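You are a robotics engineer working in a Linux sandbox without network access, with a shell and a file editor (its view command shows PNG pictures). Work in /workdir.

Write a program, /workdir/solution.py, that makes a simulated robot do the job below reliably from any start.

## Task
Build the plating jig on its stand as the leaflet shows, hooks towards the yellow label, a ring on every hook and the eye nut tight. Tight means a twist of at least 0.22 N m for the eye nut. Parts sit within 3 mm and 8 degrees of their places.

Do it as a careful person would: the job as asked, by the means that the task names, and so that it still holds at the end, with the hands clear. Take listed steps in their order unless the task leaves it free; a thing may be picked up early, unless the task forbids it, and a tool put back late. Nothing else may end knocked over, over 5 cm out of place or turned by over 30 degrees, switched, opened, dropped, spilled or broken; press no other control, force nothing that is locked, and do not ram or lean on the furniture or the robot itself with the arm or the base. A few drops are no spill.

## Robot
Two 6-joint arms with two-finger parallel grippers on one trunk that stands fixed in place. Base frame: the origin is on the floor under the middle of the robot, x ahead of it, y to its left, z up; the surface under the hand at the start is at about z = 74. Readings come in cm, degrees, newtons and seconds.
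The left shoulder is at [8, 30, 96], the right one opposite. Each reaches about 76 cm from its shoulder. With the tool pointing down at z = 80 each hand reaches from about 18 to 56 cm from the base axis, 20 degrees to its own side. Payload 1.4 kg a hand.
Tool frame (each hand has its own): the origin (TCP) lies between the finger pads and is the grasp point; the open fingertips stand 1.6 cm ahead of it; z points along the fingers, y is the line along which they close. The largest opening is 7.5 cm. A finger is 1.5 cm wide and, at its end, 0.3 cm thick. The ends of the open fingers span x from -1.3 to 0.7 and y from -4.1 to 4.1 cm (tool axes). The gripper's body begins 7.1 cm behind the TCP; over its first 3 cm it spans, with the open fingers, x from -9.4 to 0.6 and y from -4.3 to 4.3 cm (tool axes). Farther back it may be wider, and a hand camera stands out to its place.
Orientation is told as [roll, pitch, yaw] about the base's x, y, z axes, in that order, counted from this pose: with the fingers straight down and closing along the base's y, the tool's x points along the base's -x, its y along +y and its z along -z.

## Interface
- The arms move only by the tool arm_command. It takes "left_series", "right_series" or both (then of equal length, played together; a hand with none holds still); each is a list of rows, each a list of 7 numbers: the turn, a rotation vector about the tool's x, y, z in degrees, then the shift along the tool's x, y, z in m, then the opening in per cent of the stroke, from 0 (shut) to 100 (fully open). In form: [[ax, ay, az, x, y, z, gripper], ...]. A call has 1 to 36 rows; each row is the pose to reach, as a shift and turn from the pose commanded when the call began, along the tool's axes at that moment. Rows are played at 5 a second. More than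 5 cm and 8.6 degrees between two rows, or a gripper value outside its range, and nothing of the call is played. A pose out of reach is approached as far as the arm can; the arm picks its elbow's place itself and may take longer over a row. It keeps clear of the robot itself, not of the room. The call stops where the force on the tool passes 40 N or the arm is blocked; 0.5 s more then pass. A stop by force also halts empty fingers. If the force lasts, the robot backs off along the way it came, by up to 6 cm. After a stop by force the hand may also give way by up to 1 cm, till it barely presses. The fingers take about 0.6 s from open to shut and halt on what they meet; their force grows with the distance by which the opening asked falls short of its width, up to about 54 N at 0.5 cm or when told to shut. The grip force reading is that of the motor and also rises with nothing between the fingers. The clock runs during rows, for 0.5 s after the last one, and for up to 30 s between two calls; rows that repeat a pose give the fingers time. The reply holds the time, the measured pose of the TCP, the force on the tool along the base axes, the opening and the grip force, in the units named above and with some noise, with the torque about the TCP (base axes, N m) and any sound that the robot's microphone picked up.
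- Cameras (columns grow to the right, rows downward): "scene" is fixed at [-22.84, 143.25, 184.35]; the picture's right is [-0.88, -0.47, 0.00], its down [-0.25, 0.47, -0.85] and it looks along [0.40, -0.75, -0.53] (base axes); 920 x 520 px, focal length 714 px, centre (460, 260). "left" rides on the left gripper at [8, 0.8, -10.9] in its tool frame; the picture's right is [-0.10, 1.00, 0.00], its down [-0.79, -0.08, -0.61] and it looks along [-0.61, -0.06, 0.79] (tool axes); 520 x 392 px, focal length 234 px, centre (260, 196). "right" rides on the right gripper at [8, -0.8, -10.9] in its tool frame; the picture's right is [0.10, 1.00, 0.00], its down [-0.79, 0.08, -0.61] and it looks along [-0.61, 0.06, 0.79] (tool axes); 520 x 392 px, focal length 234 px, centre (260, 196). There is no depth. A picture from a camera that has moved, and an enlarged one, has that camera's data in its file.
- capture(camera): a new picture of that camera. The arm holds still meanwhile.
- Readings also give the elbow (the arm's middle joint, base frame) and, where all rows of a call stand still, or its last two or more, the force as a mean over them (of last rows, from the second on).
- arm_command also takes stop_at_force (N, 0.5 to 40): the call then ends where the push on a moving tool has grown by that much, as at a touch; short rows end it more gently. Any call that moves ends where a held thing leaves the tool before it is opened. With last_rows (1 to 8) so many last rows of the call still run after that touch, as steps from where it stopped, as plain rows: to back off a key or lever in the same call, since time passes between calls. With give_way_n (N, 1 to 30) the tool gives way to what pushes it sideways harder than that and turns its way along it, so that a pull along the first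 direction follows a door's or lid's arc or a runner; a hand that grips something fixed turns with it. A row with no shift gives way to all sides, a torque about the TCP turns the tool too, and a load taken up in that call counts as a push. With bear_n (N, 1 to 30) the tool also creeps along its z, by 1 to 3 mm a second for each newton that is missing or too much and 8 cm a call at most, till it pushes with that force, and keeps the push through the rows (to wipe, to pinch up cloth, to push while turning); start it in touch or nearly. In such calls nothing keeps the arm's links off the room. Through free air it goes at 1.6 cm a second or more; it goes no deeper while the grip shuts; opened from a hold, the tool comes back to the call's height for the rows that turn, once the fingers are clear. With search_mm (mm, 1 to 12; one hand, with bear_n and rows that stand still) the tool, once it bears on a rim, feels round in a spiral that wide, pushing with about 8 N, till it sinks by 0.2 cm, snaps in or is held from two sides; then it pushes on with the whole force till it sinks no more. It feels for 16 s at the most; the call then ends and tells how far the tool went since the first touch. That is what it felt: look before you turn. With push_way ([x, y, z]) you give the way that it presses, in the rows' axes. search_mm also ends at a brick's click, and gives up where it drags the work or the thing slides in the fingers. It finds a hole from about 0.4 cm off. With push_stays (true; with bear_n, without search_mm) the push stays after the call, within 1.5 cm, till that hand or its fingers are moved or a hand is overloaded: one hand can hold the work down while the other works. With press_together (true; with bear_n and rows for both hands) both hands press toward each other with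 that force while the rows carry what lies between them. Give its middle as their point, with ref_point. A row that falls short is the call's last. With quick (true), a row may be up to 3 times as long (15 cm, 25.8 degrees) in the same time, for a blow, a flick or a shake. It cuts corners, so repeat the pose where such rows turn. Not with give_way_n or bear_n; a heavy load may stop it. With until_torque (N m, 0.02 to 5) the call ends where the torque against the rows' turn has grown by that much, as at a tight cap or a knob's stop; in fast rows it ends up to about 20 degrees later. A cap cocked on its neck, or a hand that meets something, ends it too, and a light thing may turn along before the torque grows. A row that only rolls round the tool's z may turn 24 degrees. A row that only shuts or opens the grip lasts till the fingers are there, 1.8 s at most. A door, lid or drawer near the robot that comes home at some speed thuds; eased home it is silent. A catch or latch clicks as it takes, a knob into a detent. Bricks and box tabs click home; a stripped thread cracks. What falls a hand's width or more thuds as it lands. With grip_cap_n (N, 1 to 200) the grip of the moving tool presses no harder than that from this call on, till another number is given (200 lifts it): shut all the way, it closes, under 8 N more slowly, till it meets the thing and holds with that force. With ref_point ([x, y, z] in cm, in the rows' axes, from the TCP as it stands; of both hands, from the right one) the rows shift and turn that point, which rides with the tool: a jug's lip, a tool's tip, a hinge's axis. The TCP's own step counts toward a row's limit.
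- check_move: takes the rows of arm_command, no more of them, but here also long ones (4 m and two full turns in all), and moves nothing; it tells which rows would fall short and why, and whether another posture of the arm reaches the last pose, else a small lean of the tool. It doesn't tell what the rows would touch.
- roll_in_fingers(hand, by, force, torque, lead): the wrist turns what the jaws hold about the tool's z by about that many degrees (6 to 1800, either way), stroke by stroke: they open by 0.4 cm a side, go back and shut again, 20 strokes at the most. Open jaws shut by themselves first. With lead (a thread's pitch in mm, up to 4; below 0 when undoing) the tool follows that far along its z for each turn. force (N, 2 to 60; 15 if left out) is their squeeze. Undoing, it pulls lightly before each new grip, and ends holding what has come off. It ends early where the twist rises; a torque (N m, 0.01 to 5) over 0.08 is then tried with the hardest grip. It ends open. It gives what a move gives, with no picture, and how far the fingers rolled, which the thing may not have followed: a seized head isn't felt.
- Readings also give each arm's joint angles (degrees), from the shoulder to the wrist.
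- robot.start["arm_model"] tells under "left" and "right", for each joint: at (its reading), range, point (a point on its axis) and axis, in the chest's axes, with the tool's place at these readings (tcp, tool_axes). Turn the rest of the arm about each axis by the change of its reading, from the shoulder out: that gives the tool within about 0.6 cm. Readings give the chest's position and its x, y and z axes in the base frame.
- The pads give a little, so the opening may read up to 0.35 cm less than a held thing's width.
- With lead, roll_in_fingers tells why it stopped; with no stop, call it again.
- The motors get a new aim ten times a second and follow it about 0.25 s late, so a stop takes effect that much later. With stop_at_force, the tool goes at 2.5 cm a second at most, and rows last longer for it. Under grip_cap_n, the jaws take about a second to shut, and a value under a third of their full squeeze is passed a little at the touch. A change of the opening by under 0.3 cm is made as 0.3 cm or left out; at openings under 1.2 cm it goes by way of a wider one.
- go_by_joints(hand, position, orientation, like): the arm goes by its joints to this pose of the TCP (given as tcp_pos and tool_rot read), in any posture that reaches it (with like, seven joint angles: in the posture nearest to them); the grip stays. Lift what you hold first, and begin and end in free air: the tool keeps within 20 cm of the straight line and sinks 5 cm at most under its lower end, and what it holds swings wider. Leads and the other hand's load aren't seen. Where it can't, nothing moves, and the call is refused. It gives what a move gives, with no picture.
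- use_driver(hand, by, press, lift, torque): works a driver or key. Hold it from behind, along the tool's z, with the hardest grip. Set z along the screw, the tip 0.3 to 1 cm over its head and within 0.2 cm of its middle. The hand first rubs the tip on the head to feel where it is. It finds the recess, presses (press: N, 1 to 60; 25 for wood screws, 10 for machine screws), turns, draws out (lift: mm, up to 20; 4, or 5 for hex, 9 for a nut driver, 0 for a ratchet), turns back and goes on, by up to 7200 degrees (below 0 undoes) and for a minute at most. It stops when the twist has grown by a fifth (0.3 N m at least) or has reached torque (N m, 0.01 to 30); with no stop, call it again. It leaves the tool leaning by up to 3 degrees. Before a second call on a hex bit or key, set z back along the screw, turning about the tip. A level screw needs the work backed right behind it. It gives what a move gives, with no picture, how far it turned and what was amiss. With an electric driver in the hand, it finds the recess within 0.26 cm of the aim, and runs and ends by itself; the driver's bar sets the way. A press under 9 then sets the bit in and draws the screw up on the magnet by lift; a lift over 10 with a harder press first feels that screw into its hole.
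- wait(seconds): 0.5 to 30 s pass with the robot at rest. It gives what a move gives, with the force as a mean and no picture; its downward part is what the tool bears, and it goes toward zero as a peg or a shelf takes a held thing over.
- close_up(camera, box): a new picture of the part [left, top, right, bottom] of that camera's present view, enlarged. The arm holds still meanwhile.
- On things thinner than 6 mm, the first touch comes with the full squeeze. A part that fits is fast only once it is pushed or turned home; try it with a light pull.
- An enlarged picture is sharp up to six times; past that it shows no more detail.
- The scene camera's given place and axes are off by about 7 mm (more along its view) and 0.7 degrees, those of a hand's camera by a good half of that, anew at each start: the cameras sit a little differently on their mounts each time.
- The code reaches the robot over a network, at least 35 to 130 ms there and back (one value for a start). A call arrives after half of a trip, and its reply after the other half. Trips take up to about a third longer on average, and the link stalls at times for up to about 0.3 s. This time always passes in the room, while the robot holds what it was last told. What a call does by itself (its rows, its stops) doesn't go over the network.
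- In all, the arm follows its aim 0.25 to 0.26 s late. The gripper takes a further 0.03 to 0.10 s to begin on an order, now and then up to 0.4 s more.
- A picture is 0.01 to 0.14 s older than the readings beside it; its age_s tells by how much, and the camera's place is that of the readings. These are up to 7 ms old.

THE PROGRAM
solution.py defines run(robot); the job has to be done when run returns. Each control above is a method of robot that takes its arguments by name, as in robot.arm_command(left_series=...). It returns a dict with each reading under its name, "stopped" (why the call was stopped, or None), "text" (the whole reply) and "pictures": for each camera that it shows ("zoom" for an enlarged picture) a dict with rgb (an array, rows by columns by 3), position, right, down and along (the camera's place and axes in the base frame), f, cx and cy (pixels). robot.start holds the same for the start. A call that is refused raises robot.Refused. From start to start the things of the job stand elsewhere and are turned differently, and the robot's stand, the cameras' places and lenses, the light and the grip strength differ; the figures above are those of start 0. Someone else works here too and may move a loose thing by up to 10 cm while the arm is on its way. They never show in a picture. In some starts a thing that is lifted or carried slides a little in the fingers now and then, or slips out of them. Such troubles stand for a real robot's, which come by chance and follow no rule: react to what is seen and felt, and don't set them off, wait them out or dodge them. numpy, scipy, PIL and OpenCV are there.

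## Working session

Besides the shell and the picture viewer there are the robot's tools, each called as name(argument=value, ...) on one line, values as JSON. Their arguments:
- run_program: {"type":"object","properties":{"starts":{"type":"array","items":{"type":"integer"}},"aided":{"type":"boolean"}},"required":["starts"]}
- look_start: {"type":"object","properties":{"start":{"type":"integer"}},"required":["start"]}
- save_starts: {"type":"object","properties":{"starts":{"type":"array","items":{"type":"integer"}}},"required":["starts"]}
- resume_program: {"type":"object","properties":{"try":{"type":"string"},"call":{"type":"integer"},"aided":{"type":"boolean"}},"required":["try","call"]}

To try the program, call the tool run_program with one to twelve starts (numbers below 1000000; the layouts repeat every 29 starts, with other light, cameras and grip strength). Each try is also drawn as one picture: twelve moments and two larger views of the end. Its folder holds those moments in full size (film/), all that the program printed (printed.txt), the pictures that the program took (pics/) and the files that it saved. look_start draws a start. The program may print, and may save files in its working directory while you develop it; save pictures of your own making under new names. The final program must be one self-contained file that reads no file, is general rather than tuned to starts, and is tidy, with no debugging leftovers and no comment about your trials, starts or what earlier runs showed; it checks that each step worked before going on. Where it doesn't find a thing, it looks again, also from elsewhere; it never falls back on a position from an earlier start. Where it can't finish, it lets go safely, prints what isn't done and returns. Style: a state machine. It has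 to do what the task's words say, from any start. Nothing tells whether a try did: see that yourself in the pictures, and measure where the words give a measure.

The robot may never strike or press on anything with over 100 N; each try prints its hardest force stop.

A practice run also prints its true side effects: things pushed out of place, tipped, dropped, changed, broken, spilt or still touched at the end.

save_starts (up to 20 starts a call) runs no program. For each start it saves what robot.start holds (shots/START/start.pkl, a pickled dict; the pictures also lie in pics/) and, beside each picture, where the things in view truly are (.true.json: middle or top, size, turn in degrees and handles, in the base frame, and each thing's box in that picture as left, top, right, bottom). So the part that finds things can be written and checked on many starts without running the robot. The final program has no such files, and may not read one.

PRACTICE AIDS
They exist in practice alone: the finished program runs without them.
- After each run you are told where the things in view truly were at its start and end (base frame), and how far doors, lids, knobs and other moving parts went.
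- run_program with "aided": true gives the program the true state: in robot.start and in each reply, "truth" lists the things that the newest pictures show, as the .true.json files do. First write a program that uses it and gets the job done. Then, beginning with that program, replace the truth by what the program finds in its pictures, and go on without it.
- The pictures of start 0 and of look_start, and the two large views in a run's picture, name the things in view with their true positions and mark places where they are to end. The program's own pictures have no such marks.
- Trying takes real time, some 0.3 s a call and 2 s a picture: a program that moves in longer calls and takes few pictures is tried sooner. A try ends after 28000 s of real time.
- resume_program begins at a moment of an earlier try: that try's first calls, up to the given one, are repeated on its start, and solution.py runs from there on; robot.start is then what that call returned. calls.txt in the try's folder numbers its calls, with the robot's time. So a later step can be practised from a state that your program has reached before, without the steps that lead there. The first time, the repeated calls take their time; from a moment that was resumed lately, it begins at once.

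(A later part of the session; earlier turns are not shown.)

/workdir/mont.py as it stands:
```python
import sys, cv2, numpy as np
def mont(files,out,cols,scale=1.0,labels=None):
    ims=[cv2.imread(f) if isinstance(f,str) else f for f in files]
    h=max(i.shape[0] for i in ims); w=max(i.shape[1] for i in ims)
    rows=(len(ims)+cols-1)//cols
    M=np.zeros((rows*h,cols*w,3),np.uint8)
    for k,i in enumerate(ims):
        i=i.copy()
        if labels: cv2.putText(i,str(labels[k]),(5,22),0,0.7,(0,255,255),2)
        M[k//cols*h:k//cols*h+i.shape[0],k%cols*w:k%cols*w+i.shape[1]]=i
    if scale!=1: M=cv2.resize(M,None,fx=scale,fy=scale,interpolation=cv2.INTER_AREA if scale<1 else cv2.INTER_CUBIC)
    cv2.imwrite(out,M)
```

View /workdir/v/a.png

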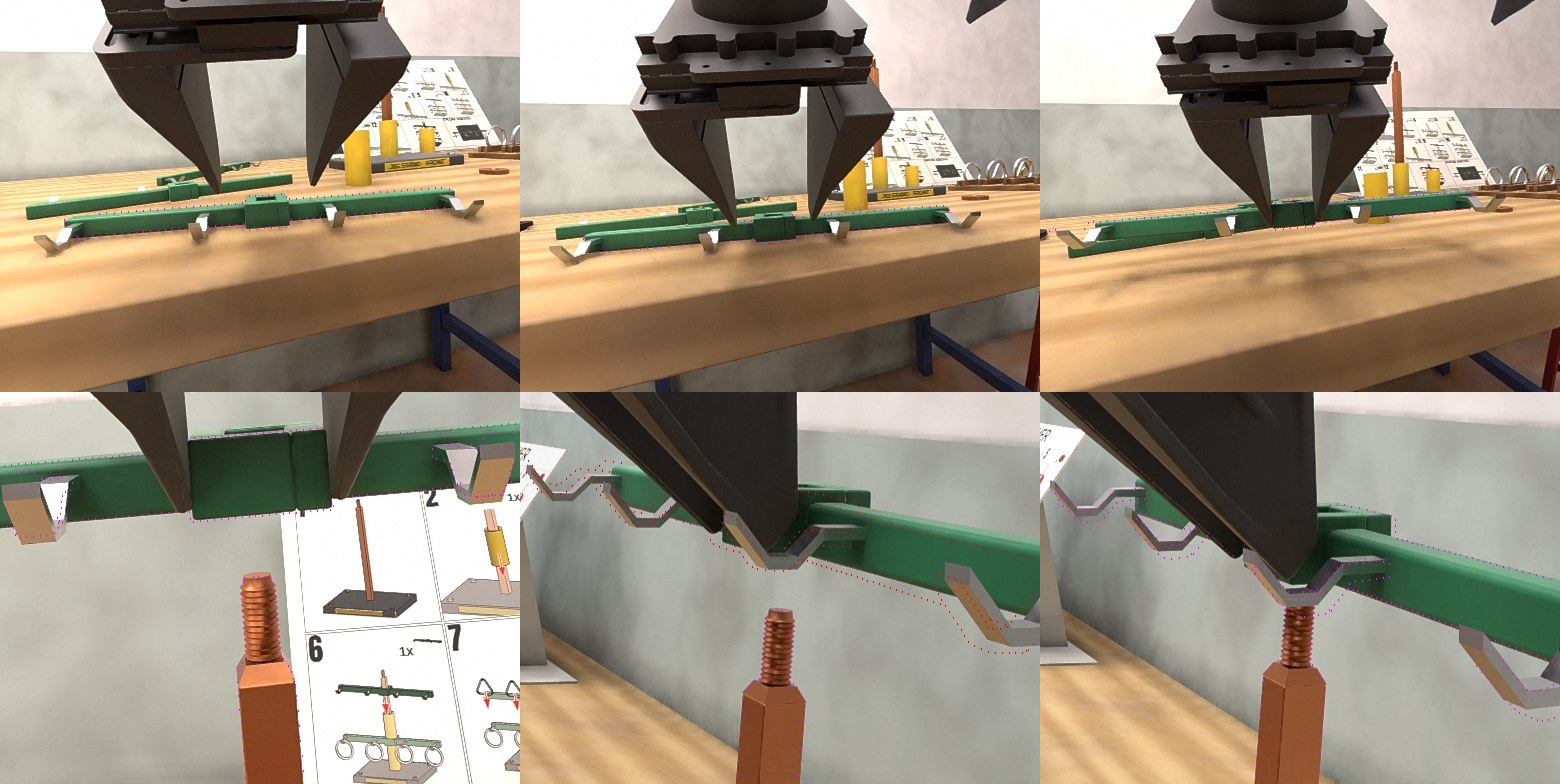

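```bash
cd /workdir/runs/020_start100; grep -n "== choose\|!!\|plan\|== search" log.txt | head -40 | cut -c1-170; awk '/\[1[6-9][0-9]s|\[2[0-9][0-9]s/' log.txt | cut -c1-170
```

```text
30:[51s c36] == choose cpu 26
44:[51s c36]   plan left tube [ 30.92 -17.28  77.01] z [ 0.18 -0.83 -0.53] cost 0.00 w 2.8 to [54.86  4.33 78.56]
86:[105s c65] == choose cpu 28
87:[105s c65]   plan left bar [49.14 35.36 73.99] z [ 0.77 -0.   -0.64] cost 0.20 w 2.8 to [54.39  4.19 81.57]
125:[157s c92] == choose cpu 30
126:[157s c92]   plan right large ring [ 49.95 -19.16  77.33] z [ 0.05  0.17 -0.98] cost 0.03 w 0.49 to [51.73 -7.89 80.14]
149:[187s c107] !! hang: the large ring does not show before its hook
174:[229s c123] !! hang: the large ring did not go over its hook
184:[246s c129]   plan left large ring [39.68  7.51 99.05] z [ 0.17 -0.62 -0.77] cost 0.33 w 0.49 to [51.29 15.8  80.51]
193:[258s c135] !! grasp: the large ring is not between the fingers
217:[284s c149] !! hang: the large ring did not go over its hook
249:[317s c167] == choose cpu 48
250:[317s c167]   plan left large ring [ 45.75 -19.25  77.31] z [ 0.11 -0.82 -0.57] cost 0.13 w 0.49 to [50.42 15.51 80.33]
290:[371s c192] == choose cpu 58
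291:[371s c192]   plan right large ring [ 37.19 -19.4   77.31] z [ 0.27 -0.48 -0.84] cost 0.06 w 0.49 to [52.05 -0.36 80.4 ]
295:[378s c194] !! reach: the large ring is not as it was seen
297:[378s c194] == choose cpu 60
298:[378s c194]   plan right large ring [ 41.45 -19.26  77.32] z [ 0.21 -0.48 -0.85] cost 0.06 w 0.49 to [52.04 -0.37 80.4 ]
337:[416s c217] == choose cpu 67
338:[416s c217]   plan left large ring [ 37.69 -19.35  77.35] z [ 0.46 -0.47 -0.75] cost 0.06 w 0.49 to [51.26  7.46 80.42]
342:[422s c219] !! reach: the large ring is not as it was seen
344:[422s c219] == choose cpu 68
345:[422s c219]   plan left large ring [ 37.64 -19.33  77.33] z [ 0.63 -0.47 -0.61] cost 0.36 w 0.49 to [51.25  7.46 80.42]
349:[425s c221] !! reach: the large ring is not as it was seen
351:[425s c221] == choose cpu 69
352:[425s c221]   plan left large ring [ 37.63 -19.37  77.33] z [ 0.68 -0.25 -0.69] cost 0.30 w 0.49 to [51.25  7.46 80.42]
362:[440s c228] !! grasp: the large ring is not between the fingers
366:[443s c230] == choose cpu 71
367:[443s c230]   plan left large ring [ 37.99 -19.26  77.59] z [ 0.69 -0.3  -0.66] cost 0.30 w 0.49 to [51.27  7.46 80.42]
376:[452s c236] !! grasp: the large ring is not between the fingers
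380:[456s c238] == choose cpu 73
381:[456s c238]   plan left large ring [ 38.11 -19.2   77.67] z [ 0.67 -0.3  -0.68] cost 0.30 w 0.49 to [51.27  7.47 80.42]
390:[463s c244] !! grasp: the large ring is not between the fingers
394:[467s c246] == choose cpu 74
395:[467s c246]   plan left large ring [ 38.17 -19.17  77.72] z [ 0.66 -0.31 -0.69] cost 0.30 w 0.49 to [51.27  7.47 80.41]
404:[475s c252] !! grasp: the large ring is not between the fingers
408:[479s c254] == choose cpu 76
409:[479s c254]   plan left large ring [ 38.22 -19.13  77.76] z [ 0.54 -0.54 -0.64] cost 0.30 w 0.49 to [51.27  7.48 80.41]
418:[488s c260] !! grasp: the large ring is not between the fingers
422:[492s c262] == choose cpu 78
[167s c93]   mv r 22 at [ 49.65 -21.13  83.88] miss [ 0.02  0.05 -0.01] 0.1 F [-3.2, -1.3, -0.1] w 2.49
[167s c94]   p45 r f810 large ring ok q0.68 n120 s10 [-0.81 -0.15 -0.37  0.27  4.97  1.36]
[167s c94] == grasp cpu 35
[169s c95]   mv r 5 at [ 49.49 -20.84  81.4 ] miss [-0.02  0.03  0.04] 0.1 F [-6.0, -1.0, -0.1] w 2.49
[169s c96]   p46 r f732 large ring NO q0.53 n116 s1 [-0.22 -0.14 -0.11 -0.17  1.28  1.72]
[171s c97]   mv r 5 at [ 49.47 -20.59  79.93] miss [-0.04 -0.01  0.02] 0.3 F [1.3, 0.3, 1.1] w 2.49
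[173s c98]   grip (0, 4) 0.39 51.2
[175s c99]   mv r 6 at [ 49.79 -20.47  82.85] miss [ 0.04  0.05 -0.03] 0.1 F [-0.2, -0.3, -2.2] w 0.39
[175s c100]   p47 r f683 large ring ok q0.79 n98 s15 [ 0.14 -0.93 -0.92 -9.1   3.11 -1.92]
[175s c100] == bring cpu 36
[185s c102]   mv r 39 at [ 48.54 -10.91  84.51] miss [-0.05  0.05 -0.12] 0.2 F [1.2, -0.2, 1.5] w 0.39
[185s c102] == hang cpu 36
[187s c103]   mv l 7 at [40.05 -4.29 89.49] miss [-0.02 -0.17  0.14] 0.4 F [1.0, -0.1, -2.2] w 4.06
[187s c104]   p48 l f455 stand ok q0.86 n214 s4 [-0.26 -0.06 -0.   -0.05 -0.01  0.29]
[187s c104]   p48 l f455 bar ok q0.84 n229 s3 [ 0.06 -0.07  0.14  0.24  0.48  1.16]
[187s c105]   p49 l f739 bar ok q0.84 n122 s1 [ 0.03  0.02 -0.01  0.12 -0.22  0.29]
[187s c105]   p49 l f739 large ring NO q0.56 n135 s12 [ -0.02  -2.08  -1.22 -14.87  -3.34   4.34]
[187s c106]   p50 r f434 stand ok q0.74 n161 s12 [-0.36 -0.26  0.75 -0.26 -0.03  0.66]
[187s c106]   p50 r f434 bar ok q0.83 n250 s3 [ 0.47 -0.32  0.21 -0.26 -0.72 -0.44]
[187s c107]   p51 r f482 bar ok q0.80 n199 s0 [ 0.   -0.01  0.01 -0.01 -0.15 -0.  ]
[187s c107]   p51 r f482 large ring NO q0.39 n56 s4 [  0.08  -0.63  -0.61 -15.98  -3.61   2.65]
[187s c107] !! hang: the large ring does not show before its hook
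[187s c107] == recover cpu 37
[190s c108]   grip (0,) 0.39 51.2
[190s c108] == bring cpu 37
[194s c109]   mv l 20 at [ 18.27  37.26 103.87] miss [-0.    0.02  0.07] 0.3 F [1.4, -0.4, 1.1] w 4.06
[204s c111]   mv r 38 at [ 48.27 -11.12  85.63] miss [0.03 0.   0.01] 0.2 F [4.8, 0.1, -1.4] w 0.39
[204s c111] == hang cpu 37
[208s c112]   mv l 18 at [39.57 -0.29 93.68] miss [ 0.01 -0.02  0.13] 0.2 F [-3.9, 3.2, 0.1] w 4.06
[208s c113]   p52 l f465 stand ok q0.77 n209 s1 [-0.15 -0.07 -0.15  0.11  0.27 -0.2 ]
[208s c113]   p52 l f465 bar ok q0.89 n247 s1 [0.05 0.02 0.07 0.68 0.29 0.44]
[208s c114]   p53 l f880 bar ok q0.89 n152 s2 [-0.01 -0.01  0.01 -0.18 -0.37 -0.33]
[208s c114]   p53 l f880 large ring ok q0.62 n111 s6 [ 0.16 -0.78  1.42  9.27 -3.72  0.53]
[208s c115]   p54 r f925 stand ok q0.55 n85 s6 [ 0.14  0.18  0.52  0.15 -0.34  0.32]
[208s c115]   p54 r f925 bar ok q0.81 n339 s2 [ 0.24 -0.45  0.09 -1.06  0.34 -1.02]
[208s c116]   p55 r f401 bar ok q0.86 n93 s0 [-0.   -0.02  0.01 -0.02  0.05 -0.04]
[208s c116]   p55 r f401 large ring NO q0.00 n0 s0 [-0.39 -0.36  2.02 19.36  2.13  4.03]
[214s c117]   mv l 18 at [ 18.22  37.19 103.85] miss [-0.07 -0.03  0.06] 0.4 F [2.1, -0.5, 1.9] w 4.06
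[218s c118]   mv r 18 at [ 50.04 -10.25  85.41] miss [ 0.04 -0.01  0.04] 0.3 F [-5.4, -2.2, -0.6] w 0.39
[221s c119]   mv r 9 at [ 49.96 -10.24  85.19] miss [ 0.11 -0.11  0.08] 0.2 F [-6.1, -0.2, -0.4] w 0.39
[224s c120]   mv r 14 at [51.79 -9.99 84.49] miss [-0.07  0.03  0.08] 0.0 F [-6.6, -0.4, -0.2] w 0.39
[229s c121]   mv l 17 at [38.12  2.56 92.99] miss [ 0.04 -0.03  0.19] 0.3 F [-1.9, 2.0, -0.5] w 4.06
[229s c122]   p56 l f907 bar ok q0.56 n183 s3 [ 0.02  0.34 -0.23  0.62  0.92 -0.19]
[229s c122]   p56 l f907 large ring ok q0.60 n98 s4 [ 0.22 -0.26  0.8   2.6  -1.12 -1.38]
[229s c123]   p57 r f434 bar ok q0.72 n74 s5 [-0.03  0.02  0.61  1.23 -1.39  3.38]
[229s c123]   p57 r f434 large ring ok q0.64 n45 s6 [-0.31  0.01  0.43 -1.28  5.82  0.62]
[229s c123] !! hang: the large ring did not go over its hook
[229s c123] == recover cpu 40
[231s c124]   mv r 5 at [50.64 -9.98 85.08] miss [-0.1   0.13 -0.09] 0.3 F [4.9, 0.5, -1.1] w 0.39
[233s c125]   mv r 8 at [ 48.49 -10.18  85.19] miss [-0.05 -0.05 -0.05] 0.2 F [6.4, 0.6, -0.4] w 0.39
[234s c126]   grip (0,) 0.39 50.7
[234s c126] == bring cpu 40
[234s c126] == offer cpu 40
[240s c127]   mv l 17 at [ 18.26  37.16 103.84] miss [-0.05 -0.07 -0.  ] 0.8 F [0.6, -1.6, 1.5] w 4.06
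[246s c128]   mv r 23 at [39.44  5.87 98.08] miss [ 0.07  0.07 -0.12] 0.1 F [2.7, 2.1, -1.8] w 0.39
[246s c129]   p58 r f643 large ring ok q0.70 n64 s0 [ 0.01  0.18  0.1  -0.27 -0.46  0.01]
[246s c129]   plan left large ring [39.68  7.51 99.05] z [ 0.17 -0.62 -0.77] cost 0.33 w 0.49 to [51.29 15.8  80.51]
[246s c129] == reach cpu 42
[252s c130]   mv l 25 at [ 39.09  12.45 104.31] miss [ 0.13 -0.02  0.19] 0.4 F [-2.5, 0.8, -1.7] w 2.46
[252s c131]   p59 l f811 large ring ok q0.78 n49 s10 [-1.03  0.28  0.25  2.57 -2.31 -0.35]
[252s c131] == grasp cpu 42
[254s c132]   mv l 5 at [ 38.43  11.16 102.54] miss [ 0.04  0.09 -0.06] 0.2 F [3.5, 0.4, 2.1] w 2.46
[254s c133]   p60 l f739 large ring ok q0.71 n86 s2 [-0.08  0.05 -0.08 -1.82  1.39 -1.97]
[256s c134]   mv l 5 at [ 38.8   10.36 101.18] miss [-0.04  0.04 -0.15] 0.5 F [-0.1, -0.8, 0.9] w 2.46
[258s c135]   grip (0, 4) 0.0 39.0
[258s c135] !! grasp: the large ring is not between the fingers
[258s c135] == recover cpu 43
[259s c136]   grip (2.49, 3) 2.49 0.1
[262s c137]   mv l 7 at [ 39.23  12.38 104.56] miss [-0.07 -0.03  0.24] 0.2 F [-0.4, -0.6, -2.9] w 2.49
[262s c138]   grip (0,) 0.39 50.9
[262s c138] == bring cpu 43
[268s c139]   mv r 22 at [ 49.98 -10.67  82.74] miss [ 0.06 -0.01  0.03] 0.2 F [-5.5, 1.4, 0.6] w 0.39
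[268s c139] == hang cpu 43
[272s c140]   mv l 16 at [35.32  4.16 90.5 ] miss [-0.    0.01  0.05] 0.2 F [0.7, 0.4, 2.3] w 2.49
[272s c141]   p61 l f462 stand ok q0.76 n201 s1 [-0.04 -0.07  0.02  0.09 -0.02 -0.25]
[272s c141]   p61 l f462 bar ok q0.88 n220 s1 [ 0.03  0.02 -0.12 -0.51  0.48 -0.28]
[272s c142]   p62 l f925 bar ok q0.82 n162 s9 [-0.05 -0.02 -0.03 -0.01 -0.13 -0.36]
[272s c142]   p62 l f925 large ring ok q0.61 n99 s8 [ 0.21 -0.39 -0.44 -1.29 -2.35 -0.39]
[272s c143]   p63 r f988 stand ok q0.84 n98 s19 [ 0.67  1.76 -0.2   0.33 -0.04  1.7 ]
[272s c143]   p63 r f988 bar NO q0.35 n267 s2 [ 0.   -0.22  0.48 -0.36  0.13 -1.41]
[272s c144]   p64 r f424 bar NO q0.65 n81 s23 [-0.15 -1.88  0.44 -1.06  0.35 -3.15]
[272s c144]   p64 r f424 large ring NO q0.00 n5 s0 [-0.27  0.02  0.87 13.51  1.5   3.74]
[278s c145]   mv r 15 at [51.4  -9.32 83.02] miss [ 0.   -0.05 -0.04] 0.3 F [-6.1, -1.0, -0.5] w 0.39
[280s c146]   mv r 9 at [51.41 -9.58 83.08] miss [-0.02  0.01 -0.05] 0.3 F [-6.4, -0.3, 0.0] w 0.39
[284s c147]   mv r 15 at [51.88 -9.45 82.97] miss [-1.51 -0.2   0.47] 3.9 F [-10.8, -1.7, 3.5] w 0.39
[284s c148]   p65 l f928 bar ok q0.58 n153 s3 [-0.19  0.06 -0.13 -1.07  0.29  0.08]
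[284s c148]   p65 l f928 large ring ok q0.70 n98 s1 [ 0.2   0.1   0.07  1.35 -0.95 -0.52]
[284s c149]   p66 r f409 bar ok q0.80 n82 s15 [ 0.41 -1.18  0.52  0.26  0.05  1.23]
[284s c149]   p66 r f409 large ring NO q0.00 n0 s0 [-0.19  0.06  0.94 13.59  2.31  2.81]
[284s c149] !! hang: the large ring did not go over its hook
[284s c149] == recover cpu 45
[287s c150]   mv r 6 at [51.95 -9.74 83.14] miss [-0.41  0.15 -0.06] 1.0 F [5.9, -0.3, -1.1] w 0.39
[289s c151]   mv r 8 at [50.23 -9.97 83.21] miss [ 0.07 -0.01 -0.05] 0.3 F [5.3, -1.2, -1.7] w 0.39
[290s c152]   grip (0,) 0.39 50.9
[290s c152] == bring cpu 45
[299s c154]   mv r 37 at [50.79 -8.44 85.07] miss [0.1  0.05 0.09] 0.1 F [-3.3, -0.1, 0.0] w 0.39
[299s c154] == hang cpu 45
[299s c155]   p67 l f480 stand ok q0.63 n228 s6 [-0.65 -1.04  0.15 -0.05 -0.03 -1.41]
[299s c155]   p67 l f480 bar ok q0.87 n237 s3 [-0.01 -0.    0.01  0.84 -0.43  3.8 ]
[299s c156]   p68 l f907 bar ok q0.81 n160 s1 [ 0.02  0.02  0.    0.06 -0.    0.26]
[299s c156]   p68 l f907 large ring ok q0.61 n105 s3 [ 0.43  0.2  -0.77 -1.87 -1.09  1.21]
[299s c157]   p69 r f391 stand ok q0.73 n176 s6 [-0.31 -0.36  0.18 -0.07 -0.17 -0.23]
[299s c157]   p69 r f391 bar ok q0.90 n218 s2 [ 0.39 -0.21  0.24  0.32 -0.85 -0.16]
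[299s c158]   p70 r f487 bar ok q0.87 n186 s1 [ 0.01  0.    0.    0.21 -0.19  0.07]
[299s c158]   p70 r f487 large ring NO q0.40 n40 s1 [ 0.07  0.14  0.08  2.63 -2.45 -0.32]
```

```bash
cd /workdir/runs/020_start100; python -c "
import sys;sys.path.insert(0,'/workdir')
from mont import mont
mont([f'o{n:03d}.jpg' for n in (45,46,47,49,51,53,55,56,57)],'/workdir/v/a.png',3,1)"; sed -n 1,44p log.txt | cut -c1-160
```

```text
[0s c0] == survey cpu 1
[2s c1]   mv l 7 at [ 31.48  30.2  102.32] miss [-0.17  0.03  0.1 ] 0.1 F [-1.1, 0.4, -1.5] w 7.5
[5s c2]   mv l 10 at [ 18.98  37.25 104.34] miss [ 0.1  -0.16  0.06] 0.6 F [1.1, -1.1, 2.3] w 7.5
[7s c3]   mv r 7 at [ 31.76 -30.11 102.43] miss [0.05 0.05 0.19] 0.3 F [-0.9, 1.1, -1.9] w 7.5
[10s c4]   mv r 10 at [ 18.73 -37.69 104.39] miss [-0.14 -0.26  0.11] 1.7 F [0.5, 0.3, 2.6] w 7.5
[13s c5]   mv l 13 at [ 33.44  26.73 102.51] miss [-0.03 -0.03  0.08] 0.4 F [-2.6, 0.2, -3.0] w 7.5
[13s c6]   p1 l f234 stand ok q0.91 n87 s1 [-0.44  0.9   0.34  0.58 -0.55  0.68]
[13s c7]   p2 l f1159 tube ok q0.98 n92 s4 [ 0.91 -0.77  0.05  0.16 -0.32 -2.99]
[13s c8]   p3 l f1168 tube ok q0.99 n86 s5 [ 0.83 -1.7   0.2  -0.24 -0.33  1.43]
[13s c9]   p4 l f1168 tube ok q0.99 n86 s10 [-0.52  3.54  0.02  0.07 -0.18  2.69]
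[13s c10]   p5 l f1168 tube ok q0.99 n67 s3 [ 1.19 -1.21  0.1   0.02 -0.01 -7.12]
[13s c11]   p6 l f1078 bar ok q0.83 n219 s1 [-0.61  0.16  0.06 -0.01  0.02  0.26]
[13s c12]   p7 l f1159 nut ok q0.89 n66 s3 [  0.83  -0.51  -0.04   0.03  -0.22 -17.76]
[13s c13]   p8 l f1159 washer ok q1.00 n32 s0 [ 0.31  0.29 -0.01 -0.01 -0.02 -0.54]
[26s c18]   mv l 9 at [34.54 18.77 98.62] miss [-0.03  0.01  0.04] 0.2 F [-3.2, 1.9, -2.2] w 7.5
[26s c19]   p13 l f234 stand ok q0.90 n59 s11 [-0.16 -0.41 -0.76 -0.18  0.8  -1.53]
[40s c25]   mv l 13 at [33.85 39.25 99.83] miss [ 0.02  0.08 -0.02] 0.1 F [-4.2, -0.7, -2.1] w 7.5
[40s c26]   p19 l f234 stand ok q0.86 n88 s14 [ 1.03  1.19 -1.28  2.4  -0.3   0.14]
[40s c27]   p20 l f636 bar ok q0.87 n209 s3 [-0.05  0.15 -0.28 -0.22 -0.14  0.25]
[40s c28]   p21 l f757 bar ok q0.98 n167 s0 [-0.21 -0.31 -0.04 -0.04  0.03 -0.41]
[40s c29]   p22 l f234 stand ok q0.85 n89 s1 [ 0.05 -0.04 -0.04  0.15  0.07 -0.06]
[40s c29]   p22 l f234 bar ok q0.99 n78 s0 [ 0.03 -0.02 -0.01 -0.01 -0.01  0.07]
[40s c29]   p22 l f234 bar ok q0.84 n51 s0 [ 0.04  0.01  0.   -0.   -0.01 -0.15]
[44s c30]   mv l 11 at [ 18.33  36.92 103.56] miss [-0.05  0.06  0.02] 0.3 F [0.6, 0.4, 1.2] w 7.5
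[48s c31]   mv r 16 at [ 38.14 -16.46 102.93] miss [ 0.02 -0.01 -0.2 ] 0.3 F [-3.2, -2.1, -1.3] w 7.5
[48s c32]   p23 r f234 stand ok q0.82 n92 s4 [-0.47  0.45 -2.27 -0.39  1.29 -2.06]
[48s c32]   p23 r f234 leaflet ok q1.00 n97 s2 [-0.39 -0.66  0.6   0.06 -1.86 -0.58]
[51s c33]   mv r 7 at [ 33.39 -28.07 100.33] miss [ 0.1  -0.03 -0.19] 0.2 F [0.7, -0.1, 1.4] w 7.5
[51s c34]   p24 r f234 stand ok q0.97 n58 s5 [-1.13  0.71 -0.25  0.71  1.08  0.3 ]
[51s c36] == choose cpu 26
[51s c36] stand [54.84  4.34 73.96  0.13  0.27  1.24] 
[51s c36] tube [36.11  0.84 77.01  0.06 -0.03 46.68] 
[51s c36] tube [  30.92  -17.28   77.01    0.08    0.04 -149.55] 
[51s c36] tube [67.04  6.64 77.02  0.02  0.02 18.12] 
[51s c36] bar [  72.32   22.77   74.02   -0.03   -0.02 -102.97] 
[51s c36] nut [  41.03    7.6    73.99    0.23    0.01 -167.66] 
[51s c36] washer [  35.17  -33.62   74.25    0.01   -0.01 -161.62] 
[51s c36] bar [  36.44   36.93   73.98   -0.      0.03 -178.77] 
[51s c36] bar [49.3  35.49 73.99 -0.01  0.01  0.35] 
[51s c36] leaflet [ 69.11 -19.82  74.57   0.06  -1.84  -0.83] 
[51s c36] rack [ 44.44 -27.25  74.    -0.03  -0.01   1.93] 
[51s c36] left [-0.06  0.01  1.81  0.96 -0.32 -0.64] [ 6.5  30.58 96.16 -0.63 -1.62  0.03] lag [ 0.01  0.02  0.01 -0.01 -0.   -0.02  0.96  0.95  1.08  0.93  1. 
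[51s c36] right [ 0.55 -0.55 -1.06  0.53 -0.26  0.04] [  6.12 -31.14  96.86  -0.28  -0.46   0.24] lag [ 0.02  0.01 -0.11  0.17 -0.04 -0.01  1.01  1.    1.02  0.
[51s c36]   plan left tube [ 30.92 -17.28  77.01] z [ 0.18 -0.83 -0.53] cost 0.00 w 2.8 to [54.86  4.33 78.56]
```

View /workdir/v/a.png

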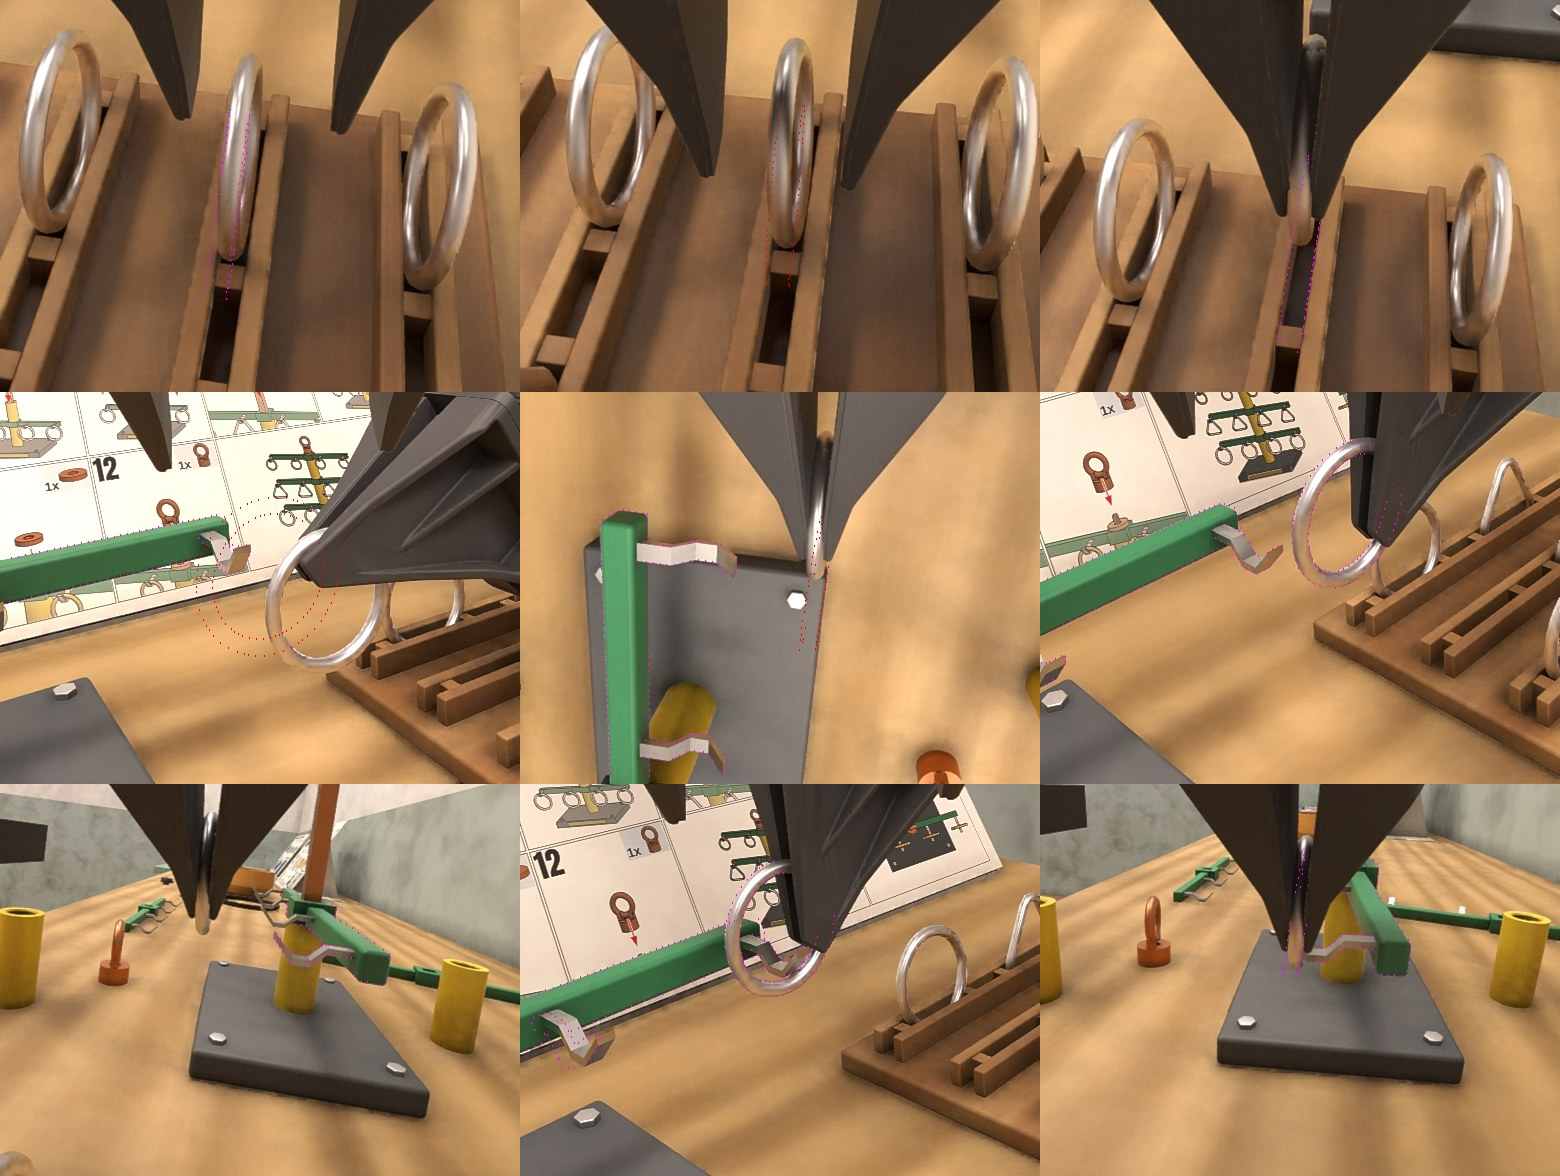

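```bash
cd /workdir/runs/020_start107; sed -n 1,50p log.txt | cut -c1-150 | grep -v " mv "; grep -n "!!\|plan\|== search" log.txt | cut -c1-170; awk '/\[1[7-9][0-9]s|\[2[0-6][0-9]s/' log.txt | cut -c1-170
```

```text
[0s c0] == survey cpu 1
[14s c6]   p1 l f234 stand ok q0.90 n91 s2 [-0.4  -1.14 -0.53 -2.93  1.84 -2.04]
[14s c7]   p2 l f1168 tube ok q0.98 n90 s6 [ 1.64 -1.87  0.16  0.09 -0.25 -0.4 ]
[14s c8]   p3 l f1168 tube ok q0.99 n82 s2 [ 0.39  0.19  0.08  0.13 -0.21  1.43]
[14s c9]   p4 l f810 bar ok q0.69 n206 s1 [-0.15 -0.01  0.02 -0.25 -0.16  0.16]
[14s c10]   p5 l f1159 nut NO q0.19 n83 s2 [  0.42  -0.69   0.05   0.18  -0.09 -27.37]
[14s c11]   p6 l f1159 nut NO q0.23 n79 s0 [ 0.1  -0.65  0.    0.04 -0.06  0.26]
[14s c12]   p7 l f1159 nut NO q0.27 n84 s4 [ -0.13   2.23  -0.07   0.17  -0.55 -11.7 ]
[14s c13]   p8 l f1168 nut NO q0.32 n91 s1 [  0.25  -0.98   0.08   0.05  -0.15 -21.99]
[14s c14]   p9 l f1159 nut NO q0.23 n56 s1 [ 0.9  -0.17  0.18 -0.16 -0.35 -3.92]
[14s c15]   p10 l f1159 washer ok q0.95 n61 s0 [ 0.14  0.78  0.01 -0.01 -0.   -2.07]
[14s c16]   p11 l f234 stand ok q0.92 n92 s1 [-0.01  0.   -0.04  0.14  0.15  0.12]
[14s c16]   p11 l f234 bar ok q1.00 n49 s0 [-0.01  0.07  0.    0.    0.   -0.02]
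[14s c17]   p12 l f1159 nut NO q0.19 n83 s2 [  0.42  -0.71  -0.     0.16  -0.06 -28.95]
[14s c18]   p13 l f1159 nut NO q0.24 n83 s5 [ -0.12   2.09  -0.13   0.19  -0.71 -10.34]
[14s c19]   p14 l f1159 nut NO q0.14 n80 s3 [ -0.56   1.73  -0.18   0.21   0.4  -18.87]
[14s c20]   p15 l f1168 nut NO q0.37 n86 s3 [  0.24  -1.17  -0.13  -0.03   0.65 -17.47]
[14s c21]   p16 l f1159 nut NO q0.25 n57 s1 [  0.93  -0.25   0.09  -0.13  -0.29 -12.88]
[22s c23]   p17 l f234 stand ok q0.76 n83 s7 [ 0.89  0.05 -1.32  1.25  0.61  0.  ]
[22s c23]   p17 l f234 bar ok q0.79 n52 s6 [-0.31  0.34  0.12 -0.16 -0.24  0.21]
[22s c24]   p18 l f1168 tube ok q0.97 n94 s4 [ 0.66  0.29  0.11 -0.3   0.14  1.58]
[22s c25]   p19 l f512 bar ok q0.97 n187 s1 [-0.15  0.07  0.1  -0.05  0.01 -0.18]
[22s c26]   p20 l f234 stand ok q0.75 n81 s1 [ 0.08 -0.08 -0.11  0.1   0.06  0.02]
[22s c26]   p20 l f234 bar ok q0.77 n52 s1 [ 0.01 -0.    0.03 -0.01 -0.09 -0.03]
[22s c26]   p20 l f234 bar ok q0.80 n86 s1 [ 0.03  0.    0.07 -0.01  0.01  0.03]
[22s c27]   p21 l f1053 bar ok q0.92 n145 s1 [ 0.2  -1.01  0.02  0.   -0.02 -2.37]
[22s c28]   p22 l f1168 nut NO q0.28 n143 s22 [ 0.15 -0.05  0.41  0.39 -2.56  0.59]
[28s c30]   p23 l f234 stand ok q0.83 n117 s2 [ 0.42  0.22 -0.01  0.11 -0.19  0.11]
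[28s c30]   p23 l f234 bar ok q0.99 n68 s0 [ 0.09 -0.05 -0.02 -0.05 -0.07  0.05]
[28s c31]   p24 l f1159 nut NO q0.39 n99 s19 [-0.16 -3.68 -1.    0.71 -0.36 23.56]
[38s c35]   p26 r f234 stand ok q0.97 n62 s3 [ 0.11  2.72 -0.7   2.32  1.21 -0.24]
[38s c35]   p26 r f234 leaflet ok q0.98 n88 s3 [-0.54 -0.12  0.99  0.03 -1.13 -1.  ]
[38s c36]   p27 r f1168 nut ok q0.97 n75 s7 [-0.33 -0.3   1.39 -0.94  0.68  5.28]
[38s c36] == choose cpu 10
[38s c36] stand [59.73 13.65 73.92  0.04  0.25 -0.35] 
[38s c36] tube [40.95  4.4  77.01  0.04 -0.09 58.69] 
[38s c36] tube [46.01  2.45 77.01  0.07 -0.14 44.19] 
[38s c36] bar [60.07 28.63 74.01 -0.23 -0.07 90.27] 
[38s c36] washer [ 38.44  18.25  74.25  -0.    -0.01 -69.62] 
[38s c36] tube [ 47.25  45.15  77.01  -0.09   0.17 123.81] 
[38s c36] bar [37.87 41.01 74.02 -0.07 -0.02 10.84] 
57:[38s c36]   plan left tube [40.95  4.4  77.01] z [ 0.41 -0.74 -0.53] cost 0.00 w 2.8 to [59.75 13.65 78.52]
95:[88s c62]   plan left bar [38.12 41.26 74.02] z [ 0.75  0.14 -0.64] cost 0.20 w 2.8 to [59.87 14.08 81.53]
137:[136s c90]   plan right large ring [54.82 -8.56 77.33] z [ 0.25  0.32 -0.91] cost 0.49 w 0.49 to [56.79  2.14 79.99]
177:[179s c113]   plan left large ring [47.18 -8.45 77.33] z [ 0.2  -0.61 -0.76] cost 0.40 w 0.49 to [56.97 25.82 80.27]
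218:[225s c137]   plan left large ring [51.24 -8.28 77.33] z [ 0.25 -0.69 -0.68] cost 0.06 w 0.49 to [57.12 18.18 80.16]
259:[271s c161]   plan right large ring [59.72 -8.31 77.36] z [ 0.46  0.42 -0.78] cost 0.55 w 0.49 to [57.29 10.1  80.15]
299:[305s c184]   plan left tube [46.56  2.74 77.01] z [ 0.04 -0.85 -0.53] cost 0.00 w 2.8 to [60.01 14.2  86.19]
341:[355s c212]   plan left bar [60.   29.08 74.  ] z [ 0.5   0.01 -0.86] cost 0.50 w 1.04 to [48.   29.29 74.  ]
358:[373s c222]   plan left bar [47.66 29.39 74.02] z [ 0.71  0.02 -0.71] cost 0.00 w 2.8 to [50.34 33.59 74.  ]
380:[398s c236]   plan left bar [50.68 33.7  74.01] z [ 0.2   0.74 -0.64] cost 0.20 w 2.8 to [59.98 14.22 89.21]
421:[441s c263]   plan right triangle ring [ 46.94 -16.16  76.64] z [ 0.65 -0.38 -0.66] cost 0.90 w 0.42 to [57.41 10.21 87.62]
461:[479s c286]   plan left triangle ring [ 51.15 -16.08  76.65] z [ 0.25 -0.83 -0.5 ] cost 0.36 w 0.42 to [57.46 18.08 87.73]
502:[530s c310]   plan right triangle ring [ 59.55 -16.11  76.66] z [ 0.54 -0.15 -0.83] cost 0.99 w 0.42 to [56.57 25.83 87.77]
518:[556s c321]   plan left triangle ring [ 38.42   8.58 101.34] z [ 0.32 -0.95 -0.01] cost 0.36 w 0.42 to [56.58 25.82 87.77]
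560:[609s c347]   plan left triangle ring [56.62 25.87 87.72] z [ 0.47 -0.74 -0.48] cost 0.55 w 0.42 to [56.51 25.8  87.69]
584:[635s c360]   plan right triangle ring [ 55.43 -16.08  76.66] z [ 0.    0.87 -0.5 ] cost 0.30 w 0.42 to [57.58  9.92 87.75]
601:[663s c372]   plan left triangle ring [39.71  4.6  90.24] z [ 0.18 -0.57 -0.8 ] cost 0.86 w 0.42 to [57.55  9.88 87.76]
644:[706s c397]   plan left tube [47.11 45.1  77.  ] z [ 0.72 -0.45 -0.53] cost 0.00 w 2.8 to [59.81 14.04 93.8 ]
711:[769s c436] !! Not done: 1 x bar, 1 x washer, 1 x nut
[170s c106]   mv r 30 at [57.01 -2.33 82.38] miss [ 0.   -0.04 -0.02] 0.3 F [-7.5, -1.8, -0.3] w 0.42
[170s c107]   p53 l f832 bar ok q0.74 n153 s1 [-0.23  0.21 -0.19  0.6   0.12  0.83]
[170s c107]   p53 l f832 large ring ok q0.73 n123 s6 [-0.14 -0.78 -0.44 -6.65  3.29  1.01]
[170s c108]   p54 r f506 bar NO q0.39 n41 s1 [-0.07  0.13 -0.2   0.33 -0.32 -1.21]
[170s c108]   p54 r f506 large ring ok q0.78 n27 s8 [ 0.19  0.21  0.18  3.06 -2.14 -1.01]
[170s c108] == seat cpu 23
[176s c109]   mv r 23 at [57.26 -1.72 80.87] miss [ 0.06 -0.17  0.43] 0.4 F [4.2, 0.9, -1.2] w 0.42
[176s c109] == release cpu 23
[177s c110]   grip (1.79, 3) 1.82 0.0
[179s c111]   mv r 7 at [57.05 -4.93 82.97] miss [-0.22 -0.07 -0.39] 0.7 F [4.8, 1.7, -1.0] w 1.82
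[179s c111] == check_ring cpu 23
[179s c112]   p55 l f1012 bar ok q0.84 n148 s4 [-0.12  0.06  0.02 -0.01  0.05  1.88]
[179s c112]   p55 l f1012 large ring ok q0.88 n172 s1 [ 0.22  0.02  0.03 -0.18 -0.86  0.66]
[179s c113]   p56 r f705 bar NO q0.42 n72 s1 [-0.03 -0.12 -0.06  0.07 -0.68 -1.26]
[179s c113]   p56 r f705 large ring ok q0.83 n48 s4 [-0.36  0.23  0.09  0.17  0.02  1.61]
[179s c113] == choose cpu 23
[179s c113]   plan left large ring [47.18 -8.45 77.33] z [ 0.2  -0.61 -0.76] cost 0.40 w 0.49 to [56.97 25.82 80.27]
[179s c113] == reach cpu 26
[188s c114]   mv r 22 at [ 19.07 -37.92 105.3 ] miss [ 0.09 -0.01  0.08] 0.2 F [1.4, 0.2, 1.5] w 1.82
[191s c115]   mv l 11 at [46.33 -3.69 82.23] miss [ 0.04 -0.03  0.1 ] 0.1 F [-5.1, 3.2, 0.9] w 2.44
[191s c116]   p57 l f838 large ring ok q0.93 n87 s3 [-0.49  0.08 -0.26 -0.03  0.35  0.11]
[191s c116] == grasp cpu 26
[193s c117]   mv l 5 at [46.56 -4.91 80.18] miss [ 0.14 -0.01 -0.03] 0.3 F [-3.3, 3.3, 1.8] w 2.44
[193s c118]   p58 l f784 large ring ok q0.90 n112 s1 [-0.01  0.02 -0.05  0.23  0.03 -0.22]
[195s c119]   mv l 5 at [46.77 -5.84 79.03] miss [ 0.02 -0.01 -0.05] 0.2 F [-3.8, 4.2, 0.6] w 2.44
[197s c120]   grip (0, 4) 0.44 53.6
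[198s c121]   mv l 6 at [46.8  -6.05 82.16] miss [ 0.13 -0.13  0.16] 0.2 F [-0.5, 0.4, -2.3] w 0.44
[198s c122]   p59 l f745 large ring ok q0.67 n58 s0 [ 0.04 -0.   -0.1   1.04  0.92  1.32]
[198s c122] == bring cpu 27
[203s c123]   mv l 17 at [53.4  28.73 83.74] miss [ 0.12  0.08 -0.17] 0.1 F [-4.5, -3.1, 0.6] w 0.42
[203s c123] == hang cpu 27
[209s c124]   mv r 24 at [40.77 16.51 91.32] miss [-0.11  0.04 -0.05] 0.1 F [-2.0, -4.5, -0.2] w 1.82
[209s c125]   p60 r f462 stand ok q0.60 n229 s11 [-0.55  0.11 -0.03  1.06  0.85 -0.48]
[209s c125]   p60 r f462 bar ok q0.88 n214 s1 [ 0.04 -0.03 -0.02 -0.36  0.74 -0.73]
[209s c126]   p61 r f935 bar ok q0.80 n136 s1 [-0.05  0.01  0.02  0.08 -0.15  0.26]
[209s c126]   p61 r f935 large ring ok q0.76 n136 s7 [ 0.39  0.02 -0.06  0.73 -0.06  2.28]
[209s c127]   p62 l f916 stand ok q0.76 n98 s8 [ 0.23 -0.    0.07 -0.22  0.27 -0.12]
[209s c127]   p62 l f916 bar ok q0.53 n238 s6 [ 0.06  0.15  0.02  0.03 -0.26 -0.03]
[209s c128]   p63 l f467 bar ok q0.93 n97 s5 [-0.04  0.18  0.   -0.03 -0.09 -0.01]
[209s c128]   p63 l f467 large ring ok q0.62 n16 s0 [ 0.01  0.01 -0.02  0.09 -0.19  0.27]
[214s c129]   mv l 14 at [54.57 29.27 83.77] miss [-0.12  0.09 -0.17] 0.3 F [-5.0, -2.4, 0.7] w 0.42
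[217s c130]   mv l 14 at [56.72 29.17 83.22] miss [ 0.01  0.11 -0.04] 0.2 F [-6.2, -2.3, 0.4] w 0.42
[217s c131]   p64 r f954 bar ok q0.83 n169 s1 [ 0.   -0.01 -0.06 -0.02  0.26  0.22]
[217s c131]   p64 r f954 large ring ok q0.74 n129 s4 [ 0.33  0.03 -0.19  2.15 -0.42  2.47]
[217s c132]   p65 l f488 bar ok q0.74 n54 s6 [ 0.1   0.34  0.03  0.16 -0.4   0.08]
[217s c132]   p65 l f488 large ring ok q0.72 n25 s3 [-0.07 -0.03  0.05 -0.78  0.16 -0.8 ]
[217s c132] == seat cpu 28
[221s c133]   mv l 8 at [56.64 28.95 81.37] miss [0.01 0.08 0.01] 0.4 F [-5.7, -3.4, 0.7] w 0.42
[221s c133] == release cpu 28
[222s c134]   grip (1.79, 3) 1.82 0.1
[225s c135]   mv l 9 at [55.81 32.26 83.38] miss [-0.03 -0.02 -0.19] 0.1 F [-6.5, -4.2, 0.8] w 1.82
[225s c135] == check_ring cpu 28
[225s c136]   p66 r f1104 bar ok q0.84 n161 s0 [-0.   -0.   -0.02 -0.09  0.1   0.08]
[225s c136]   p66 r f1104 large ring ok q0.90 n164 s3 [ 0.39  0.07 -0.03  0.21 -1.94  1.36]
[225s c137]   p67 l f678 bar ok q0.80 n87 s4 [-0.2   0.09  0.01 -0.09  0.04 -0.49]
[225s c137]   p67 l f678 large ring ok q0.75 n61 s4 [-0.19 -0.11  0.07  0.73  0.03 -0.2 ]
[225s c137] == choose cpu 29
[225s c137]   plan left large ring [51.24 -8.28 77.33] z [ 0.25 -0.69 -0.68] cost 0.06 w 0.49 to [57.12 18.18 80.16]
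[225s c137] == reach cpu 31
[233s c138]   mv r 24 at [ 18.84 -37.7  105.18] miss [0.09 0.05 0.02] 0.3 F [2.0, 1.3, 1.1] w 1.82
[239s c139]   mv l 21 at [49.65 -3.21 81.92] miss [-0.29  0.07 -0.2 ] 0.3 F [-0.1, 1.0, 1.3] w 2.52
[239s c140]   p68 l f848 large ring ok q0.87 n53 s4 [-0.49 -0.07 -0.14 -0.04 -4.11  0.58]
[239s c140] == grasp cpu 32
[241s c141]   mv l 6 at [50.12 -5.03 80.18] miss [ 0.02  0.12 -0.06] 0.2 F [1.2, 0.1, 2.5] w 2.52
[241s c142]   p69 l f779 large ring ok q0.84 n95 s0 [-0.06 -0.03 -0.02  0.16 -0.16 -0.02]
[243s c143]   mv l 5 at [50.57 -6.12 79.21] miss [-0.01  0.05 -0.07] 0.1 F [-2.9, 2.7, 1.1] w 2.52
[245s c144]   grip (0, 4) 0.44 54.1
[247s c145]   mv l 6 at [50.6  -6.27 82.33] miss [ 0.03 -0.06  0.11] 0.2 F [0.0, 0.2, -2.6] w 0.42
[247s c146]   p70 l f733 large ring ok q0.80 n50 s0 [ 0.06 -0.01  0.03 -0.46  0.37  1.93]
[247s c146] == bring cpu 32
[251s c147]   mv l 13 at [53.66 20.68 84.09] miss [ 0.09  0.01 -0.03] 0.1 F [-4.6, -2.3, 0.7] w 0.42
[251s c147] == hang cpu 32
[256s c148]   mv r 20 at [40.84  8.33 95.81] miss [ 0.03  0.17 -0.06] 0.0 F [-2.2, -2.3, -0.4] w 1.82
[256s c149]   p71 r f598 stand ok q0.70 n181 s7 [ 0.11 -0.14 -0.13  0.29  0.2   0.18]
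[256s c149]   p71 r f598 bar ok q0.83 n197 s6 [-0.04 -0.1   0.17  0.05 -0.31  0.06]
[256s c150]   p72 r f1075 bar ok q0.77 n145 s4 [-0.03 -0.   -0.02 -0.07 -0.1  -0.  ]
[256s c150]   p72 r f1075 large ring ok q0.81 n131 s3 [ 0.17  0.3  -0.01  0.64 -0.82  1.04]
[256s c151]   p73 l f460 stand ok q0.78 n104 s3 [ 0.19  0.01  0.07 -0.11 -0.25 -0.1 ]
[256s c151]   p73 l f460 bar ok q0.73 n251 s6 [-0.01  0.16 -0.03  0.12  0.02 -0.2 ]
[256s c152]   p74 l f422 bar ok q0.73 n197 s1 [-0.01  0.01 -0.01  0.05  0.   -0.03]
[256s c152]   p74 l f422 large ring ok q0.84 n19 s0 [ 0.01  0.01 -0.01  0.3   0.08  0.19]
[260s c153]   mv l 10 at [54.95 20.72 84.21] miss [ 0.01  0.01 -0.01] 0.4 F [-5.1, -2.0, 0.5] w 0.42
[264s c154]   mv l 13 at [56.95 20.48 83.47] miss [ 0.01 -0.15 -0.04] 0.3 F [-5.6, -0.8, 0.5] w 0.42
[264s c155]   p75 r f1065 bar ok q0.74 n181 s1 [-0.02 -0.01 -0.06  0.09 -0.13  0.18]
[264s c155]   p75 r f1065 large ring ok q0.79 n130 s1 [ 0.09 -0.01 -0.2   1.63 -0.45  0.39]
[264s c156]   p76 l f453 bar ok q0.65 n153 s4 [-0.03  0.09 -0.01  0.    0.29 -0.35]
[264s c156]   p76 l f453 large ring ok q0.77 n22 s0 [-0.01 -0.01  0.04 -0.27 -0.09  0.03]
[264s c156] == seat cpu 34
[267s c157]   mv l 8 at [56.98 20.56 81.54] miss [ 0.09  0.06 -0.06] 0.3 F [-4.6, -1.7, 1.0] w 0.42
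[267s c157] == release cpu 34
[268s c158]   grip (1.79, 3) 1.82 0.1
```

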